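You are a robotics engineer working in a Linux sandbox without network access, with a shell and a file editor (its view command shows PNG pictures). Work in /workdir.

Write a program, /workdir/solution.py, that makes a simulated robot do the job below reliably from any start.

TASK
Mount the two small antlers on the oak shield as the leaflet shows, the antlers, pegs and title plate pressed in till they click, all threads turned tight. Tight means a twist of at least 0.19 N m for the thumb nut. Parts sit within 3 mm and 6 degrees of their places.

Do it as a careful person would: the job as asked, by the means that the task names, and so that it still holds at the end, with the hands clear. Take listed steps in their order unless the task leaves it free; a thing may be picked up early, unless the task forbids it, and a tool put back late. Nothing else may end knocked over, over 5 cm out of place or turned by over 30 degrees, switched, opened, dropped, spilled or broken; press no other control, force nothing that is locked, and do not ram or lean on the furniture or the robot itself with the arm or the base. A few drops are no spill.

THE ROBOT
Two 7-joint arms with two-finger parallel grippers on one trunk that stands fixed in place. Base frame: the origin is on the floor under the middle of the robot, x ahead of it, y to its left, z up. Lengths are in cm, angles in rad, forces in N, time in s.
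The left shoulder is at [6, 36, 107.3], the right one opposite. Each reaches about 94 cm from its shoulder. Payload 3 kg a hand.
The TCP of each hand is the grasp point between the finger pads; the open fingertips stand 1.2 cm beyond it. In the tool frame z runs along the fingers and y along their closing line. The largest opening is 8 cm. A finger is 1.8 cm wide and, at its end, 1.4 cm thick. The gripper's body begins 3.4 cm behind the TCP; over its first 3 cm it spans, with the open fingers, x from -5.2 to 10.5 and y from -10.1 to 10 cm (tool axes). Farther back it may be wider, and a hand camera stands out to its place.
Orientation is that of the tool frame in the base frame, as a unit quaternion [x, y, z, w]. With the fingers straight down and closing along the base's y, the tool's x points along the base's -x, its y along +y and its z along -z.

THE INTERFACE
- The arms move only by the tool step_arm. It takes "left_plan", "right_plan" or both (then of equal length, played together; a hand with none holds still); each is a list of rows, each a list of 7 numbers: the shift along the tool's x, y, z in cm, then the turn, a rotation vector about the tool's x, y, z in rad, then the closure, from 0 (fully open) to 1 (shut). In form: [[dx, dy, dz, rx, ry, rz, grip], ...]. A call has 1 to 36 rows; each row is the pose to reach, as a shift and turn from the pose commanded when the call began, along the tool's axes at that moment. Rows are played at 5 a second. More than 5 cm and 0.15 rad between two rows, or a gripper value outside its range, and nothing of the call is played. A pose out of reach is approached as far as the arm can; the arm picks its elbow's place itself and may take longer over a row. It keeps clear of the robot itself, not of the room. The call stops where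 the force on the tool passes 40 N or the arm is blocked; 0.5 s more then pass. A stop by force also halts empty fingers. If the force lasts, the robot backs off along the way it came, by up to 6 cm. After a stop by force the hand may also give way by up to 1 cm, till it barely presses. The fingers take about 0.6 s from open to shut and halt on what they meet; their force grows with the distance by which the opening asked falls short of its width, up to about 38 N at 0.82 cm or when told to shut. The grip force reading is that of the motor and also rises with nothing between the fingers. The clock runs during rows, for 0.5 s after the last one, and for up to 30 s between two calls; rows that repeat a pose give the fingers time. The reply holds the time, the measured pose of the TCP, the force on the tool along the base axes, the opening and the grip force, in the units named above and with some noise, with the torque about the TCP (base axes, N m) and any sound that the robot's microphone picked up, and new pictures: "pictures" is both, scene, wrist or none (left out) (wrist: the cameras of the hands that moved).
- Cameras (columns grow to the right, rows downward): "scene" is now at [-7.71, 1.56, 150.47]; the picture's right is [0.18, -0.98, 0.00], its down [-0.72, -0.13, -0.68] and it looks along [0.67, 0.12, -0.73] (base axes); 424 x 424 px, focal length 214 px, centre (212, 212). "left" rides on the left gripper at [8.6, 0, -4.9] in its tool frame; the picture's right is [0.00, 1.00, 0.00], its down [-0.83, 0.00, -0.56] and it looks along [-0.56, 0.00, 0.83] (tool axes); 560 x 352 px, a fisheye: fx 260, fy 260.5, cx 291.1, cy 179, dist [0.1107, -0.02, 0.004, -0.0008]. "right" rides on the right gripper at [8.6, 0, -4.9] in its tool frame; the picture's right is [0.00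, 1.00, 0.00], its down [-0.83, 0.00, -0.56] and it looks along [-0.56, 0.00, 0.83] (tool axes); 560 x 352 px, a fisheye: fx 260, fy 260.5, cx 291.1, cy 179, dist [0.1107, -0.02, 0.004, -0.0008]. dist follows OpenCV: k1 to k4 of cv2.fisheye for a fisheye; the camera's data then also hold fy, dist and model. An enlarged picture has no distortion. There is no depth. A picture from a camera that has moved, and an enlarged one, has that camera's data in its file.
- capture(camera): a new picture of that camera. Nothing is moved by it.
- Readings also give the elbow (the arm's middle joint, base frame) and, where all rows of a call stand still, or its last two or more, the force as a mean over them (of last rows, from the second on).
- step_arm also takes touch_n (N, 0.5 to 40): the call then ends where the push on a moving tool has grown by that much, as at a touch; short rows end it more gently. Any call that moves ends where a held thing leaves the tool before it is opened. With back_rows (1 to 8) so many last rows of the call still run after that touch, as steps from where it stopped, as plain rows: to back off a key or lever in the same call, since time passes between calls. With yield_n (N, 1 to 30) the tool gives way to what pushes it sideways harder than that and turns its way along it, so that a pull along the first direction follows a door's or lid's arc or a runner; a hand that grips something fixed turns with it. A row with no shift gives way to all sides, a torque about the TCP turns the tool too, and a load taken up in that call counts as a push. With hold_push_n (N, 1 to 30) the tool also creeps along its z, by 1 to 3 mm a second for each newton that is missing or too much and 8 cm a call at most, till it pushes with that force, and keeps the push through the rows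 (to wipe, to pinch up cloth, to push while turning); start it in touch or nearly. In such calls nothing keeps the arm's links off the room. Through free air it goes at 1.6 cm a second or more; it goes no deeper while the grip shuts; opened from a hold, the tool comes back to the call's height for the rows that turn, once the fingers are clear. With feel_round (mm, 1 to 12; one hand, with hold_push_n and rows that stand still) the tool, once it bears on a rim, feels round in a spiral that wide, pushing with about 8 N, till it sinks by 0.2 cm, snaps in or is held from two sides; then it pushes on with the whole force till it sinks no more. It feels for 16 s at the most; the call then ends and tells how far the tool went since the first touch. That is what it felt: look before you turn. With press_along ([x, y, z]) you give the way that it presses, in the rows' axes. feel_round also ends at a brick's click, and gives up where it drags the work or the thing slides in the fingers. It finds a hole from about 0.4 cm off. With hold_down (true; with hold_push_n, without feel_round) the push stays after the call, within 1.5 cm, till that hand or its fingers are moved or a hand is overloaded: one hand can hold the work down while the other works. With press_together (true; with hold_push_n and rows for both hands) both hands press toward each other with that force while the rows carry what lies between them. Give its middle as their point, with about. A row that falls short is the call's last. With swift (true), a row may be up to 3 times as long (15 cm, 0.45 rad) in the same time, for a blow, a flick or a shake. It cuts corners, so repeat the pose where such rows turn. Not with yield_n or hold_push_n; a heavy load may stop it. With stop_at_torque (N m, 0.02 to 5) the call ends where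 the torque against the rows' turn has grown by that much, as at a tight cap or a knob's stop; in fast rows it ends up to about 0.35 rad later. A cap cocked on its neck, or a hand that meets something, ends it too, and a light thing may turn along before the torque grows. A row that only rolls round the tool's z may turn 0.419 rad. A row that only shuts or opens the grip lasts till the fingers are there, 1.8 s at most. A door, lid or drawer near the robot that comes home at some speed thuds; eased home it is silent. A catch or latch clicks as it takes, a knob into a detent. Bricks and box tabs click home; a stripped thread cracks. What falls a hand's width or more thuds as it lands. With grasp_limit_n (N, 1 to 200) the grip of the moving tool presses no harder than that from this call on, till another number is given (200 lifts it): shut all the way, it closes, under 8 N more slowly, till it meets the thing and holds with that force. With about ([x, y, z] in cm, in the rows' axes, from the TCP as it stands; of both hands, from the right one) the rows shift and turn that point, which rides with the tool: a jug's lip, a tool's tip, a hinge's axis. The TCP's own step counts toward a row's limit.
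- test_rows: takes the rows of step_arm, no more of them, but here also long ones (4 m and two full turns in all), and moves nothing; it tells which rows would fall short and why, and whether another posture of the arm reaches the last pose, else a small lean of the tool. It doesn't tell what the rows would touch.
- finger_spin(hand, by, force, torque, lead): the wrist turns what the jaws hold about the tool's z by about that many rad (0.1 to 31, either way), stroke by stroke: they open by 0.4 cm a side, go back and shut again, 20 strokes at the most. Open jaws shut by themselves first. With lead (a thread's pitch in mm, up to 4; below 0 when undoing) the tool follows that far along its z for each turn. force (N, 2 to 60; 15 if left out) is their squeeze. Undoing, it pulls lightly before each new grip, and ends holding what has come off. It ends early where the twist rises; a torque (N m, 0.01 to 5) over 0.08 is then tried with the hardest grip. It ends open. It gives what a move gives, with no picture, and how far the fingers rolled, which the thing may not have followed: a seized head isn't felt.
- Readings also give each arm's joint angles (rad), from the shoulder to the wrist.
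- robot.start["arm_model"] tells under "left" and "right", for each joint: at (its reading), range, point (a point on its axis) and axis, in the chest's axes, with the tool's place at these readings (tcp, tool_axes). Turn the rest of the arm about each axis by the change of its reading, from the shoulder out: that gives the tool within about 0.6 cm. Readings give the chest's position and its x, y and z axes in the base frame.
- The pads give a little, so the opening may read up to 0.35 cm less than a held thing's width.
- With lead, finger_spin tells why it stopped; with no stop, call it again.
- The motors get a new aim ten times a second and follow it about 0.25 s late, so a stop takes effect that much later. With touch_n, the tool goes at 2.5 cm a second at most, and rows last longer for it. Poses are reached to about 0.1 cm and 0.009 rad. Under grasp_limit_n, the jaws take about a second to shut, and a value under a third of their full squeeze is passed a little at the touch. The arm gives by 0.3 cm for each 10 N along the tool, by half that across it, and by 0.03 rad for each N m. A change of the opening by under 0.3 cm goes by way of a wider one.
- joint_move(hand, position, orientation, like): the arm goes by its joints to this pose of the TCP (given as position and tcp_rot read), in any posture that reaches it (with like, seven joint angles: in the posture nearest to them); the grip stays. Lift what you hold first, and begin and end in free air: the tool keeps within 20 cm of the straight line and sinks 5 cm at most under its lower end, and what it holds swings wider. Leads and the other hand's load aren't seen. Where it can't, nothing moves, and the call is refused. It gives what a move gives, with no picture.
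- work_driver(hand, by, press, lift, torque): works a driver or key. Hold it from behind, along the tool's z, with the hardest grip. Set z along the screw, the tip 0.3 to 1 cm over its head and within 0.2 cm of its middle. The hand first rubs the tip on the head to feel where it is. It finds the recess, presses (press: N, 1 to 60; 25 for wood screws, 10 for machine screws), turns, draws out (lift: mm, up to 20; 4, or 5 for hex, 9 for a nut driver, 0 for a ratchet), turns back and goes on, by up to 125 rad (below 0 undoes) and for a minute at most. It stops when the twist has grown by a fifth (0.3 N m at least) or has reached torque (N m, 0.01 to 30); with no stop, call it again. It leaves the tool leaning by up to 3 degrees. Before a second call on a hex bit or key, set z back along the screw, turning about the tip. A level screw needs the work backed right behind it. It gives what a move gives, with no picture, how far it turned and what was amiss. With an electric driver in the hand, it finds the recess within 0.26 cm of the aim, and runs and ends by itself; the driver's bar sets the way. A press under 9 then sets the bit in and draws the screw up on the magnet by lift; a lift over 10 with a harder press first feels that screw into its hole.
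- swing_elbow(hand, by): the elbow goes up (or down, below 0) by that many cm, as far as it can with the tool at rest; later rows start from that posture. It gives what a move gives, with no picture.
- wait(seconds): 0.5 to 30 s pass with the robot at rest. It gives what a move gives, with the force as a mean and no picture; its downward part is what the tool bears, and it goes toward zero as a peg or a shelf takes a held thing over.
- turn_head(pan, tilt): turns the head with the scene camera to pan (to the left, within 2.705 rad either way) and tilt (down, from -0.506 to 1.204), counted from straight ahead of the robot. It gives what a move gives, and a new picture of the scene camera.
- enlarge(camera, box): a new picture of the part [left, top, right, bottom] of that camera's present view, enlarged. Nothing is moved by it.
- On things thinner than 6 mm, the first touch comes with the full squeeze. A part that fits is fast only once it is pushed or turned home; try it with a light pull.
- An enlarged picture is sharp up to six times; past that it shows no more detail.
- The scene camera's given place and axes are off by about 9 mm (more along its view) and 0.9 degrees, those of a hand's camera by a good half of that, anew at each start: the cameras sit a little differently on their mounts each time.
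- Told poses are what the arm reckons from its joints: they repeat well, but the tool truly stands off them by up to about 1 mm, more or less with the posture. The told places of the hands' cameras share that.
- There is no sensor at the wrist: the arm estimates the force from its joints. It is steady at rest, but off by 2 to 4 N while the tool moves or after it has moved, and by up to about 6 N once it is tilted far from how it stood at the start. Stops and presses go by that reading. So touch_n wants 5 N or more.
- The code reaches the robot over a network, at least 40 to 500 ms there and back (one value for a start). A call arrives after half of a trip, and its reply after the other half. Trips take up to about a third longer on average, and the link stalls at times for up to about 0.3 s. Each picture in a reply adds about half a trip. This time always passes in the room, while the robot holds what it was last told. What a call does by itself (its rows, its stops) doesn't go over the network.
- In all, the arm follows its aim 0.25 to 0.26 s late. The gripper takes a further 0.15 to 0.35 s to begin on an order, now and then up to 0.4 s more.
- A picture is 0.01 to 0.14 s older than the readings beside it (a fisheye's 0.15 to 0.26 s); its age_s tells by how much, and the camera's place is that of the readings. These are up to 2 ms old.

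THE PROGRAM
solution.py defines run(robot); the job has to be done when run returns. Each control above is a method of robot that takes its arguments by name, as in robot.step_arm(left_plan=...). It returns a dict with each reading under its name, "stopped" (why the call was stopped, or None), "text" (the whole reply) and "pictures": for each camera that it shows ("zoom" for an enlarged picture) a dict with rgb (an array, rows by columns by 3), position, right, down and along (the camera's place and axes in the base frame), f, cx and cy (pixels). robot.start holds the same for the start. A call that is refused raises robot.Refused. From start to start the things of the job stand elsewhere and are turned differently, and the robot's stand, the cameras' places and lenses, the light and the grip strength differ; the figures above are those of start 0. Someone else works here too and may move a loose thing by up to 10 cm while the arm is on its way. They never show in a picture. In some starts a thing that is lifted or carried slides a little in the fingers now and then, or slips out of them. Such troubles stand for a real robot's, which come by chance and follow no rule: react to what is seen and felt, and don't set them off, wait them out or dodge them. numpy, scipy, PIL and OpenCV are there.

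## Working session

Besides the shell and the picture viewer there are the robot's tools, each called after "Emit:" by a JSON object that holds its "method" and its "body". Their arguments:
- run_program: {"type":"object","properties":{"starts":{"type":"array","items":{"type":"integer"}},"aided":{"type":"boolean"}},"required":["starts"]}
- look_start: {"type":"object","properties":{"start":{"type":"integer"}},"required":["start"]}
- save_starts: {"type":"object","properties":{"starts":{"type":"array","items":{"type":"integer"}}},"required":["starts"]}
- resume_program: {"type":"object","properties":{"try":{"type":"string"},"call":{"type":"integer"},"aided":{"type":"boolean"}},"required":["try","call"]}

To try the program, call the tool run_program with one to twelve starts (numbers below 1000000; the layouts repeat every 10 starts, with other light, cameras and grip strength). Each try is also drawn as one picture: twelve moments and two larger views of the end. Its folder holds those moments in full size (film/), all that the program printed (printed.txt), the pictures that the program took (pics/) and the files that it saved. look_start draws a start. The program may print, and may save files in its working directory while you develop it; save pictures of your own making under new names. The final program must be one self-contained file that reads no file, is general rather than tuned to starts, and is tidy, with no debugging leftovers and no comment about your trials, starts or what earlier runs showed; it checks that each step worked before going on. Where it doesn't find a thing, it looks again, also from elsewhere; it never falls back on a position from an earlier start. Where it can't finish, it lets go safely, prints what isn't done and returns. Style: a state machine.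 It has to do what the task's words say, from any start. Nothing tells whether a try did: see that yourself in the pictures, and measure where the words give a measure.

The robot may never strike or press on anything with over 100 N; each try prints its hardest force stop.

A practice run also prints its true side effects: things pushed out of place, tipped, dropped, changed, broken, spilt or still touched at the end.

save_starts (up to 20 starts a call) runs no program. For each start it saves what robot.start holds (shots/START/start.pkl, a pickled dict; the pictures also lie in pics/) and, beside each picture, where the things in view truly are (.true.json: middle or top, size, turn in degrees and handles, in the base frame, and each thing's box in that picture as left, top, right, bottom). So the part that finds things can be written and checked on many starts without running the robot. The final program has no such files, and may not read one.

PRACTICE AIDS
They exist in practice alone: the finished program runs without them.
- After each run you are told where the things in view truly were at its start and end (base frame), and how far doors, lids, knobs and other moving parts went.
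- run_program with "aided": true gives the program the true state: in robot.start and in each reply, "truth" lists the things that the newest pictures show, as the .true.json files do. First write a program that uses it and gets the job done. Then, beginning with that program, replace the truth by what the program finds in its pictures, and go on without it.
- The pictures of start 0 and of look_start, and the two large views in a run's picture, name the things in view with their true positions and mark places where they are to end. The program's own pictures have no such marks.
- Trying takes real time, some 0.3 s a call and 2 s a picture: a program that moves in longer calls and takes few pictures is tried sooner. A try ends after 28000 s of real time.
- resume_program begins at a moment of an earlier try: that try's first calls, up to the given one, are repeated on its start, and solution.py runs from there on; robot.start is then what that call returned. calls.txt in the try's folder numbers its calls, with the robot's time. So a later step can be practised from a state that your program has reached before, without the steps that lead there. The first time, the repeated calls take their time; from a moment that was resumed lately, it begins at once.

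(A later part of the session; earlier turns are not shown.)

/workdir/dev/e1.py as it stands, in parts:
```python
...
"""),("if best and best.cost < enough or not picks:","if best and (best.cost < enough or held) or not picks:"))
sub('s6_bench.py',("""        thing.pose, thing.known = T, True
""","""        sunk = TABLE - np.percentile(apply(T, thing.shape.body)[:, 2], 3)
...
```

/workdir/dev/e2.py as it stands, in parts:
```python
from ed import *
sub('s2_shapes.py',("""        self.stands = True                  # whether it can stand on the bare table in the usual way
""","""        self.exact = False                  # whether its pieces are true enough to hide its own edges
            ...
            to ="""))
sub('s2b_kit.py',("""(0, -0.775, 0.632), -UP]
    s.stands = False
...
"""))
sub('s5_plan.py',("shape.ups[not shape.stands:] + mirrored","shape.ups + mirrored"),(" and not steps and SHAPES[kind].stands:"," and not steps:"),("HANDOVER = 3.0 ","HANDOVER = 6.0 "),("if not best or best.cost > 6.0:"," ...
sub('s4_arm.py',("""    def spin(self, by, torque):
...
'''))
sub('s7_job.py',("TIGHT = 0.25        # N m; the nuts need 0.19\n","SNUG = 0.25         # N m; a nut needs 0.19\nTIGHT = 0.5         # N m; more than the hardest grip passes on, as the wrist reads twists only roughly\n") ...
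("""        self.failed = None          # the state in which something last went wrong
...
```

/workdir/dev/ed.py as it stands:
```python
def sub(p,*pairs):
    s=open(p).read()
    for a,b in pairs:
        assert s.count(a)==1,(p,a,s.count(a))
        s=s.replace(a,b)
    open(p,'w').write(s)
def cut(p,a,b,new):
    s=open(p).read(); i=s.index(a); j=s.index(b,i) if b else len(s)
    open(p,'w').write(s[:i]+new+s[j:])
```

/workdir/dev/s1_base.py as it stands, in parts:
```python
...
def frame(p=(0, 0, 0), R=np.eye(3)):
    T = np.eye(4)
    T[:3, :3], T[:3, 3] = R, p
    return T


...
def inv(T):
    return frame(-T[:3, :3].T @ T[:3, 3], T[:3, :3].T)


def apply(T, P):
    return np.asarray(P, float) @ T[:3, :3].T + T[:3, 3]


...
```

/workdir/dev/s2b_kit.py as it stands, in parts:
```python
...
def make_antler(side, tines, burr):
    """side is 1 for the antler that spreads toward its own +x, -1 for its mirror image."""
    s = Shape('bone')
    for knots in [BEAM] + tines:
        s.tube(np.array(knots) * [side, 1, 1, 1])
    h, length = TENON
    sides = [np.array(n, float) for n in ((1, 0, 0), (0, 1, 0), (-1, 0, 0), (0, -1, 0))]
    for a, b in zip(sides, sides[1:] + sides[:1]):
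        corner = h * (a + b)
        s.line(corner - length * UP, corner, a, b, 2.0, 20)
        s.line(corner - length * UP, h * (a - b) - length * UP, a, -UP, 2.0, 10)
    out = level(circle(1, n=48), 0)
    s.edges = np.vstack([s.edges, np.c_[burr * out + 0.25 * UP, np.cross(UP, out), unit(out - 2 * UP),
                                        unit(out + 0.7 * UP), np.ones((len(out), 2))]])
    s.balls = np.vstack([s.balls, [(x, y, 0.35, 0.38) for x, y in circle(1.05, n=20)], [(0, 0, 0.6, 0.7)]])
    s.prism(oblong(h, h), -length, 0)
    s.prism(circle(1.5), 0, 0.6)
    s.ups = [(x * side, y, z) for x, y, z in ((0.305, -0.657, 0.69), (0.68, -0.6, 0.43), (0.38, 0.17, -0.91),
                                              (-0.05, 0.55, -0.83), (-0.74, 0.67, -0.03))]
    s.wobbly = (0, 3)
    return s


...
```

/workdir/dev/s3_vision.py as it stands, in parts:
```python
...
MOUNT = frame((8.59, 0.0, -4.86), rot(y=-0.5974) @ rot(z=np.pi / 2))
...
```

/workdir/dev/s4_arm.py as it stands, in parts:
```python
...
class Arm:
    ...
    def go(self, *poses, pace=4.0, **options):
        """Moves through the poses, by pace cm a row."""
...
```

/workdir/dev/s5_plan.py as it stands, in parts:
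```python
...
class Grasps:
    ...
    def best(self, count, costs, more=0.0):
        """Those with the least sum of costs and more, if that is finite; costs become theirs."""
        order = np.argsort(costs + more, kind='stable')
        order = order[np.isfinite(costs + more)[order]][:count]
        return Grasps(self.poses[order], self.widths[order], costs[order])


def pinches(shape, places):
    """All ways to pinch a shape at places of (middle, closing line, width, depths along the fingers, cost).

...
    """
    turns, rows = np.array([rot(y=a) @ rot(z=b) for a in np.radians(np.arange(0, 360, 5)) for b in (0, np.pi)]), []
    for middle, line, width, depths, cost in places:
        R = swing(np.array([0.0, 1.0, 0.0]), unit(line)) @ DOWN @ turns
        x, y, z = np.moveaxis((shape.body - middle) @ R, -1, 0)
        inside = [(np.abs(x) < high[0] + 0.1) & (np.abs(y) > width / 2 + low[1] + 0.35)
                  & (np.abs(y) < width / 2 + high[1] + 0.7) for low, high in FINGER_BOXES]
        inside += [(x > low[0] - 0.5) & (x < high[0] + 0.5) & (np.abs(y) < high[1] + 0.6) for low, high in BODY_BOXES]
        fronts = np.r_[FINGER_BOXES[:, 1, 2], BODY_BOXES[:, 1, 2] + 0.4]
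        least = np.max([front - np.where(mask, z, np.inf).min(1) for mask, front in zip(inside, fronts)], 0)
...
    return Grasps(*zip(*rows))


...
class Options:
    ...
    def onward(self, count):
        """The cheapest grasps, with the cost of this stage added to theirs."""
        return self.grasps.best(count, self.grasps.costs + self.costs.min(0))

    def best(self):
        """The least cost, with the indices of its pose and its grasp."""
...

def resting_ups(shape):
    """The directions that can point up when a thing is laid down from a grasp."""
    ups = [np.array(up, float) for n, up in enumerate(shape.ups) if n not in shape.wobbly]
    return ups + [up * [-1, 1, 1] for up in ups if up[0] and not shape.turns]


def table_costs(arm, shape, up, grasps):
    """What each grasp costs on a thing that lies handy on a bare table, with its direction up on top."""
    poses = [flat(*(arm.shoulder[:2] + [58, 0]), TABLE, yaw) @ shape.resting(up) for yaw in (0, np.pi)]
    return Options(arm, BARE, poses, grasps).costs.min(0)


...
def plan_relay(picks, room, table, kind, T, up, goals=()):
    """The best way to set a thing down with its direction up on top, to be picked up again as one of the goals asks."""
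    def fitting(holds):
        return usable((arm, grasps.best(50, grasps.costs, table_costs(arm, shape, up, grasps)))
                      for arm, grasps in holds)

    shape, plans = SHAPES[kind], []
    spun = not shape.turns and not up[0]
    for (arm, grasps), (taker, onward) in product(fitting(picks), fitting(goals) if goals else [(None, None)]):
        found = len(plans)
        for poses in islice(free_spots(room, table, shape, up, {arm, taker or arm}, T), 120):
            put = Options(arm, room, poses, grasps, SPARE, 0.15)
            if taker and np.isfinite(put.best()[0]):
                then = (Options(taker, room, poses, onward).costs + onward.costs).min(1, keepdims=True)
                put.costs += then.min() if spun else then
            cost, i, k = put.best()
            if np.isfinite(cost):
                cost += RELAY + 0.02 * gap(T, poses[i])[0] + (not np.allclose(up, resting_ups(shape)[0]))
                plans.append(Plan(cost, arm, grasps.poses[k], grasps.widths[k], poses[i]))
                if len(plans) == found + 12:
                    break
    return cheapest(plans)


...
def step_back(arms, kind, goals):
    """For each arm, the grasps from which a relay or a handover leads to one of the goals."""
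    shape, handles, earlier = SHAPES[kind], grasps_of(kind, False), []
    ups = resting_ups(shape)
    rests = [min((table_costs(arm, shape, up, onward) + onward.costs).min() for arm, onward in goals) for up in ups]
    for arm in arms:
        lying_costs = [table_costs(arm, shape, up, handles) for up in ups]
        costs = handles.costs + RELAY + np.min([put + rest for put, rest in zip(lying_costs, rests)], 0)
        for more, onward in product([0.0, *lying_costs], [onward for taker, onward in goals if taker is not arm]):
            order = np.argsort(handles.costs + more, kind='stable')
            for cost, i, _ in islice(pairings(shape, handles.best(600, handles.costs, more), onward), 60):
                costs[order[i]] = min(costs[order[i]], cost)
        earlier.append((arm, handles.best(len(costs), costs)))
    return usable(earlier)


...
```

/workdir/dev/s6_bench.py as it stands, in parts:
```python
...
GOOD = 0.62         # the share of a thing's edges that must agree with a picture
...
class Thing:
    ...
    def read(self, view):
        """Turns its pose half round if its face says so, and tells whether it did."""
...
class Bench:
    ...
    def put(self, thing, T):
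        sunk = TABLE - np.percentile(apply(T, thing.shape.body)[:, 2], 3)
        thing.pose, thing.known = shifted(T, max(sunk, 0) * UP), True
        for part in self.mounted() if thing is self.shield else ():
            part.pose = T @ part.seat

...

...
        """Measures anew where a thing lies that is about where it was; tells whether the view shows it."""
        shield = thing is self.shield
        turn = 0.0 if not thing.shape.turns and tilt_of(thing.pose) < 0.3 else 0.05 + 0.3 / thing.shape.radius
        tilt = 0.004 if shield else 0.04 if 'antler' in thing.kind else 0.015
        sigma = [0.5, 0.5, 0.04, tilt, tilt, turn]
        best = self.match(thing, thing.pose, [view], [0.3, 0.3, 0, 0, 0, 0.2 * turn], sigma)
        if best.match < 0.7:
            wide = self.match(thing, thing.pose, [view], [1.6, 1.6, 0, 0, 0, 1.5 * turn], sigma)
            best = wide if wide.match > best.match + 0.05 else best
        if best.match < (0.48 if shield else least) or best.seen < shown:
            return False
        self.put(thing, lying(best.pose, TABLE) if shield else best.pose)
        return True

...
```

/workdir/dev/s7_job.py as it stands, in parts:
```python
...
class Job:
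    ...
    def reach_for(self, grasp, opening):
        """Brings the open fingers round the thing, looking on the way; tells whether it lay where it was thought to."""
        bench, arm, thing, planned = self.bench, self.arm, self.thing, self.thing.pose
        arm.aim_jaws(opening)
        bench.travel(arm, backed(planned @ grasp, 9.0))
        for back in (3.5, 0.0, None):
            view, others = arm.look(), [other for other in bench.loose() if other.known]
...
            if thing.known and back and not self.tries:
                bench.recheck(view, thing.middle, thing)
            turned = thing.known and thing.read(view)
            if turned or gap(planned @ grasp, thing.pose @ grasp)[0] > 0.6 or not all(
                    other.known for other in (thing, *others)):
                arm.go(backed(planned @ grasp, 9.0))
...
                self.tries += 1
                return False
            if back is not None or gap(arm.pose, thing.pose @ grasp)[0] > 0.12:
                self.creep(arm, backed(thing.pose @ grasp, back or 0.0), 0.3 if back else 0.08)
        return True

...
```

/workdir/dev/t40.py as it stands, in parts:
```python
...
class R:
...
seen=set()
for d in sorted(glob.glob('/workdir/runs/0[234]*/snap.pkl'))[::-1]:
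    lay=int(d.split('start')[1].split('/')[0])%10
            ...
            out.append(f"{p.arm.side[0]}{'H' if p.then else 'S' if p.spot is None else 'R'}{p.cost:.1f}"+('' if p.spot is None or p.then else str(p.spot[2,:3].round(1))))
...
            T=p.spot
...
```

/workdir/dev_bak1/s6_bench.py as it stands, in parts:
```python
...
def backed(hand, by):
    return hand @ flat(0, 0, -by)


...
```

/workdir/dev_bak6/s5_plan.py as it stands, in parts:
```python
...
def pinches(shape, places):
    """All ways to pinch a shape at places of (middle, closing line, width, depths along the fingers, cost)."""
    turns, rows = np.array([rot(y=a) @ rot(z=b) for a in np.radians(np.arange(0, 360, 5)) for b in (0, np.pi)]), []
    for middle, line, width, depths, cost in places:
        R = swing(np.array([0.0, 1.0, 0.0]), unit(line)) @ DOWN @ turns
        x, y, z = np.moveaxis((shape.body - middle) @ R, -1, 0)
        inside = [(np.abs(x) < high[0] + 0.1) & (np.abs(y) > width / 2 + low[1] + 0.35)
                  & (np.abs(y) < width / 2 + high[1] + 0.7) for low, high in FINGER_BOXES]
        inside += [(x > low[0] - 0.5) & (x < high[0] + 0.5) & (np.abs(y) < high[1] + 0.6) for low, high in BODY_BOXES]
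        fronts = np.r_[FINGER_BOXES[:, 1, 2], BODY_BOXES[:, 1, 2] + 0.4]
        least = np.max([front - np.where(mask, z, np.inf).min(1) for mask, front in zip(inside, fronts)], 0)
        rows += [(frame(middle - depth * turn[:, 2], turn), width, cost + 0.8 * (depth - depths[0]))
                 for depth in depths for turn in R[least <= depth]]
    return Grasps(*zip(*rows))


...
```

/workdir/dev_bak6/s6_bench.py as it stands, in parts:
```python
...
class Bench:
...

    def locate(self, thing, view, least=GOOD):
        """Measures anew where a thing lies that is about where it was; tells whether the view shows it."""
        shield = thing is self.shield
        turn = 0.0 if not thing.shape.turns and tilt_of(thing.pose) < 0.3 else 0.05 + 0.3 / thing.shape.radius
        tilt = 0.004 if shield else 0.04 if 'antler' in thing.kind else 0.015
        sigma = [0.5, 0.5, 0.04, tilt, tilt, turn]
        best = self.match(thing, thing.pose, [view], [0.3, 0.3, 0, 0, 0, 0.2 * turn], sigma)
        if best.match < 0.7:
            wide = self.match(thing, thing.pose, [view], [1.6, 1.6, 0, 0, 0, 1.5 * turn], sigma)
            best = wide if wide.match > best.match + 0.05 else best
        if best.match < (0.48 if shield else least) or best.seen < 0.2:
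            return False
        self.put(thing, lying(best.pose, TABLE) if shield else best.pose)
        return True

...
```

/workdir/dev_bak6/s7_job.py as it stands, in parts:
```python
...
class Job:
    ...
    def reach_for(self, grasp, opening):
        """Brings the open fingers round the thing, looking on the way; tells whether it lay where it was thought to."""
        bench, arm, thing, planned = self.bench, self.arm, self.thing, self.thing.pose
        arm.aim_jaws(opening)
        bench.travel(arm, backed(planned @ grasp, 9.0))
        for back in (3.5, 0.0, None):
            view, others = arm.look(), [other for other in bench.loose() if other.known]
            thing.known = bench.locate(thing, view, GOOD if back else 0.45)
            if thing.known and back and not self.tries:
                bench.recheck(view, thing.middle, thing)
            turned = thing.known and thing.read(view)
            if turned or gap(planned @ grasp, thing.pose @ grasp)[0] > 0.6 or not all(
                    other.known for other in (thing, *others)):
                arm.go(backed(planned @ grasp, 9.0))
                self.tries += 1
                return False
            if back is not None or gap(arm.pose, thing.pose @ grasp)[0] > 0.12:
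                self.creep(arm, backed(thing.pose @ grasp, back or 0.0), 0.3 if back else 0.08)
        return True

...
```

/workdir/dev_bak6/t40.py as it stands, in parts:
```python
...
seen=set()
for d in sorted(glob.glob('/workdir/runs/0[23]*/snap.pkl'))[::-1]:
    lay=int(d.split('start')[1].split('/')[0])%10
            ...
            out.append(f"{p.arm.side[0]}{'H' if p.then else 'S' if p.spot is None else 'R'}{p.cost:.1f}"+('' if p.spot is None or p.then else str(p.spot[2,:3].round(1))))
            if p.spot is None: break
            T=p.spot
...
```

```bash
cd /workdir/dev; python3 - <<'E'
from ed import *
sub('s5_plan.py',
("""        rows += [(frame(middle - depth * turn[:, 2], turn), width, cost + 0.8 * (depth - depths[0]))
                 for depth in depths for turn in R[least <= depth]]
""","""        blinding = np.interp(norm(np.stack([x, y, z], -1) - MOUNT[:3, 3], axis=-1).min(1), [3.5, 7.5], [6.0, 0.0])
        rows += [(frame(middle - depth * turn[:, 2], turn), width, cost + 0.8 * (depth - depths[0]) + more)
                 for depth in depths for turn, more in zip(R[least <= depth], blinding[least <= depth])]
"""),
('''depths along the fingers, cost)."""
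''','''depths along the fingers, cost).

    A grasp costs more if the shape comes so near to the camera that it fills the picture.
    """
'''))
sub('s6_bench.py',("def locate(self, thing, view, least=GOOD):","def locate(self, thing, view, least=GOOD, shown=0.2):"),("or best.seen < 0.2:\n            return False\n        self.put(thing, lying","or best.seen < shown:\n            return False\n        self.put(thing, lying"))
sub('s7_job.py',("thing.known = bench.locate(thing, view, GOOD if back else 0.45)","thing.known = bench.locate(thing, view) if back else bench.locate(thing, view, 0.45, 0.05)"),
("""                arm.go(backed(planned @ grasp, 9.0))
                self.tries += 1
""","""                arm.go(backed(planned @ grasp, 9.0))
                bench.shunned += [planned @ grasp] * (self.tries > 1)
                self.tries += 1
"""))
s=open('t40.py').read()
s=s.replace("'/workdir/runs/0[23]*/snap.pkl'","'/workdir/runs/0[234]*/snap.pkl'").replace("if p.spot is None: break","if p.spot is None: out.append(f'{p.grasp[:3,2].round(1)} tip{apply(inv(p.grasp),[0,0,-2]).round(1)}'); break")
open('t40.py','w').write(s)
E
timeout 560 python3 t40.py | sort
```

```text
0 047_start70 fork [87. 59. 76.] 1s lS1.7 [-0.1  0.4 -0.9] tip[3.  0.7 4.3]
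0 047_start70 thre [ 83. -12.  76.] 8s rR13.7[ 0.7 -0.6  0.4] lS8.5 [-0.5  0.5 -0.7] tip[ 3.1 -2.6  4.4]
1 047_start71 fork [87. 50. 76.] 1s lS1.5 [-0.1  0.4 -0.9] tip[2.6 0.7 4.6]
1 047_start71 thre [ 83. -22.  76.] 1s rS6.5 [-0.3  0.7 -0.6] tip[ 4.1 -2.3  3.5]
2 047_start72 fork [87. 60. 76.] 0s lS1.7 [-0.1  0.4 -0.9] tip[3.  0.7 4.3]
2 047_start72 thre [ 83. -12.  76.] 2s rR9.0[ 0.7 -0.6  0.4] lS4.0 [-0.7  0.4 -0.6] tip[ 3.  -2.8  4.2]
3 047_start73 fork [87. 60. 76.] 1s lS1.7 [-0.1  0.4 -0.9] tip[3.  0.7 4.3]
3 047_start73 thre [ 83. -12.  76.] 2s rR8.7[ 0.7 -0.6  0.4] lS3.6 [-0.7  0.4 -0.6] tip[ 3.  -2.8  4.2]
4 047_start74 fork [87. 54. 76.] 1s lS1.5 [-0.1  0.4 -0.9] tip[2.6 0.7 4.6]
4 047_start74 thre [ 83. -17.  76.] 3s rR8.3[ 0.7 -0.6  0.4] lS3.8 [-0.5  0.3 -0.8] tip[ 2.2 -2.1  4.6]
5 031_start35 fork [87. 50. 76.] 0s lS1.5 [-0.1  0.4 -0.9] tip[2.6 0.7 4.6]
5 031_start35 thre [ 83. -22.  76.] 1s rS6.1 [-0.3  0.7 -0.6] tip[ 4.1 -2.3  3.2]
6 031_start36 fork [87. 55. 76.] 0s lS1.5 [-0.1  0.4 -0.9] tip[2.6 0.7 4.6]
6 031_start36 thre [ 83. -17.  76.] 1s rS7.1 [-0.3  0.7 -0.6] tip[ 4.1 -2.3  3.5]
7 031_start37 fork [87. 50. 76.] 1s lS1.5 [-0.1  0.4 -0.9] tip[2.6 0.7 4.6]
7 031_start37 thre [ 83. -22.  76.] 0s rS2.5 [-0.   0.5 -0.8] tip[ 3.5 -1.4  4.3]
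8 031_start38 thre [ 83. -22.  76.] 1s rS6.1 [-0.3  0.7 -0.6] tip[ 4.1 -2.3  3.2]
8 043_start38 fork [87. 49. 76.] 0s lS1.5 [-0.1  0.4 -0.9] tip[2.6 0.7 4.6]
9 031_start39 fork [87. 54. 76.] 0s lS1.5 [-0.1  0.4 -0.9] tip[2.6 0.7 4.6]
9 031_start39 thre [ 83. -17.  76.] 3s rR10.6[ 0.7 -0.6  0.4] lS6.1 [-0.5  0.4 -0.8] tip[ 2.5 -2.1  4.4]
```

```bash
cd /workdir/dev; grep -n "wobbly" s*.py; python3 - <<'E'
from ed import *
import re
s=open('s2_shapes.py').read()
s2=re.sub(r"        self\.wobbly = .*\n","        self.risks = (0.0,)         # for the first of these, what it costs to lay it down so, as it may topple\n",s); assert s2!=s; open('s2_shapes.py','w').write(s2)
sub('s2b_kit.py',("    s.wobbly = (0, 3)\n","    s.risks = (4.0, 0.0, 1.0, np.inf)\n"))
cut('s5_plan.py',"def resting_ups(shape):","def table_costs",'''def risk(shape, up):
    """What it costs to lay a thing down with its direction up on top."""
    return next((cost for own, cost in zip(shape.ups, shape.risks) if np.allclose(own, up)), 1.0)


def resting_ups(shape):
    """The directions that can point up when a thing is laid down from a grasp, the safest first."""
    ups = [np.array(up, float) for up in shape.ups if np.isfinite(risk(shape, up))]
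    ups += [up * [-1, 1, 1] for up in ups if up[0] and not shape.turns]
    return sorted(ups, key=lambda up: risk(shape, up))


''')
sub('s5_plan.py',("(not np.allclose(up, resting_ups(shape)[0]))","risk(shape, up)"),
("    rests = [min((table_costs(arm, shape, up, onward) + onward.costs).min() for arm, onward in goals) for up in ups]",
 "    rests = [risk(shape, up) + min((table_costs(arm, shape, up, onward) + onward.costs).min() for arm, onward in goals)\n             for up in ups]"))
E
sed -n 44,60p s2_shapes.py; timeout 560 python3 t40.py | sort | grep thre
```

```text
s2_shapes.py:58:        self.wobbly = ()                    # the numbers of those from which it tips over easily
s2b_kit.py:154:    s.wobbly = (0, 3)
s5_plan.py:256:    ups = [np.array(up, float) for n, up in enumerate(shape.ups) if n not in shape.wobbly]

class Shape:
    """What a kind of thing looks like and what room it takes, in its own frame."""

    def __init__(self, colour=None, turns=1):
        self.colour = colour
        self.turns = turns                  # how many turns about its z look alike; 0 if it is round
        # each edge: point, tangent, both faces' normals, weight with and without the first face in view
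        self.edges = np.zeros((0, 14))
        self.rings = np.zeros((0, 9))       # middle, axis, radius, slope, weight
        self.balls = np.zeros((0, 4))       # solid spheres, which hide its own edges behind them
        self.pieces = []                    # surface points of its convex pieces
        self.openings = []                  # x, y and radius of the holes that one sees through
        self.ups = [UP]                     # its directions that can point up when it lies, the usual one first
        self.risks = (0.0,)         # for the first of these, what it costs to lay it down so, as it may topple
        self.exact = False                  # whether its pieces are true enough to hide its own edges

0 047_start70 thre [ 83. -12.  76.] 2s rR10.5[ 0.3 -0.7  0.7] lS4.1 [-0.1  0.4 -0.9] tip[ 2.6 -1.1  4.8]
1 047_start71 thre [ 83. -22.  76.] 1s rS6.5 [-0.3  0.7 -0.6] tip[ 4.1 -2.3  3.5]
2 047_start72 thre [ 83. -12.  76.] 2s rR8.0[ 0.3 -0.7  0.7] lS1.5 [-0.1  0.3 -0.9] tip[ 2.2 -1.1  5. ]
3 047_start73 thre [ 83. -12.  76.] 2s rR8.0[ 0.3 -0.7  0.7] lS1.5 [-0.1  0.3 -0.9] tip[ 2.2 -1.1  5. ]
4 047_start74 thre [ 83. -17.  76.] 3s rR8.2[ 0.3 -0.7  0.7] lS1.9 [-0.1  0.4 -0.9] tip[ 2.6 -1.1  4.8]
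5 031_start35 thre [ 83. -22.  76.] 1s rS6.1 [-0.3  0.7 -0.6] tip[ 4.1 -2.3  3.2]
6 031_start36 thre [ 83. -17.  76.] 1s rS7.1 [-0.3  0.7 -0.6] tip[ 4.1 -2.3  3.5]
7 031_start37 thre [ 83. -22.  76.] 0s rS2.5 [-0.   0.5 -0.8] tip[ 3.5 -1.4  4.3]
8 031_start38 thre [ 83. -22.  76.] 1s rS6.1 [-0.3  0.7 -0.6] tip[ 4.1 -2.3  3.2]
9 031_start39 thre [ 83. -17.  76.] 2s rR10.3[ 0.3 -0.7  0.7] lS3.9 [-0.1  0.3 -0.9] tip[ 2.2 -1.1  5. ]
```

```bash
cd /workdir; wc -l dev/s*.py; sed -n 40,110p dev/s2_shapes.py; grep -n "risk" dev/s*.py
```

```text
    90 dev/s1_base.py
   223 dev/s2_shapes.py
   187 dev/s2b_kit.py
   329 dev/s3_vision.py
   109 dev/s3b_scan.py
   169 dev/s4_arm.py
   483 dev/s5_plan.py
   323 dev/s6_bench.py
   608 dev/s7_job.py
  2521 total
def level(points, z):
    points = np.reshape(points, (-1, 2))
    return np.c_[points, np.full(len(points), float(z))]


class Shape:
    """What a kind of thing looks like and what room it takes, in its own frame."""

    def __init__(self, colour=None, turns=1):
        self.colour = colour
        self.turns = turns                  # how many turns about its z look alike; 0 if it is round
        # each edge: point, tangent, both faces' normals, weight with and without the first face in view
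        self.edges = np.zeros((0, 14))
        self.rings = np.zeros((0, 9))       # middle, axis, radius, slope, weight
        self.balls = np.zeros((0, 4))       # solid spheres, which hide its own edges behind them
        self.pieces = []                    # surface points of its convex pieces
        self.openings = []                  # x, y and radius of the holes that one sees through
        self.ups = [UP]                     # its directions that can point up when it lies, the usual one first
        self.risks = (0.0,)         # for the first of these, what it costs to lay it down so, as it may topple
        self.exact = False                  # whether its pieces are true enough to hide its own edges

    @cached_property
    def body(self):
        return np.vstack(self.pieces)

    @cached_property
    def middle(self):
        return (self.body.min(0) + self.body.max(0)) / 2

    @cached_property
    def radius(self):
        return float(norm(self.body - self.middle, axis=1).max())

    @cached_property
    def hulls(self):
        """The corners and the bounding planes of each piece."""
        hulls = [ConvexHull(piece) for piece in self.pieces]
        return [(h.points[h.vertices], np.unique(h.equations.round(3), axis=0)) for h in hulls]

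    @cached_property
    def probes(self):
        """Points just under its surface and points just off it."""
        points = np.random.default_rng(0).uniform(self.body.min(0) - 0.6, self.body.max(0) + 0.6, (30000, 3))
        out = np.min([(points @ planes[:, :3].T + planes[:, 3]).max(1) for _, planes in self.hulls], 0)
        for x, y, radius in self.openings:
            out = np.maximum(out, radius - norm(points[:, :2] - [x, y], axis=1))
        return points[(out > -0.35) & (out < -0.06)][:120], points[(out > 0.3) & (out < 0.6)][:120]

    def rim(self, outline, z, face=1, weight=1.0, step=0.3):
        """The upper (face 1) or lower (face -1) edge of an upright wall."""
        p, t = along(outline, step)
        n = len(p)
        rows = np.c_[level(p, z), level(t, 0), np.tile(UP * face, (n, 1)),
                     level(t[:, ::-1] * [1, -1], 0), np.full((n, 2), weight)]
        self.edges = np.vstack([self.edges, rows])

    def hole(self, outline, z, weight=1.0, step=0.15, face=1):
        n = len(self.edges)
        self.rim(outline[::-1], z, face, weight, step)
        self.edges[n:, 9:12] = UP * face

    def line(self, a, b, first, second, weight=1.0, n=16):
        a, b = np.array(a, float), np.array(b, float)
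        p = a + np.linspace(0.06, 0.94, n)[:, None] * (b - a)
        rest = np.r_[unit(b - a), first, second, weight, weight]
        self.edges = np.vstack([self.edges, np.c_[p, np.tile(rest, (n, 1))]])

    def prism(self, outline, low, high, step=0.7):
        wall = np.vstack([along(outline, step, 8)[0], outline[::1 + len(outline) // 20]])
        cap = [p for p in grid(wall.min(0) + step, wall.max(0), 1.4 * step).reshape(-1, 2)
               if cv2.pointPolygonTest(outline.astype(np.float32), tuple(map(float, p)), False) > 0]
dev/s2_shapes.py:58:        self.risks = (0.0,)         # for the first of these, what it costs to lay it down so, as it may topple
dev/s2b_kit.py:154:    s.risks = (4.0, 0.0, 1.0, np.inf)
dev/s5_plan.py:254:def risk(shape, up):
dev/s5_plan.py:256:    return next((cost for own, cost in zip(shape.ups, shape.risks) if np.allclose(own, up)), 1.0)
dev/s5_plan.py:261:    ups = [np.array(up, float) for up in shape.ups if np.isfinite(risk(shape, up))]
dev/s5_plan.py:263:    return sorted(ups, key=lambda up: risk(shape, up))
dev/s5_plan.py:316:                cost += RELAY + 0.02 * gap(T, poses[i])[0] + risk(shape, up)
dev/s5_plan.py:386:    rests = [risk(shape, up) + min((table_costs(arm, shape, up, onward) + onward.costs).min() for arm, onward in goals)
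```

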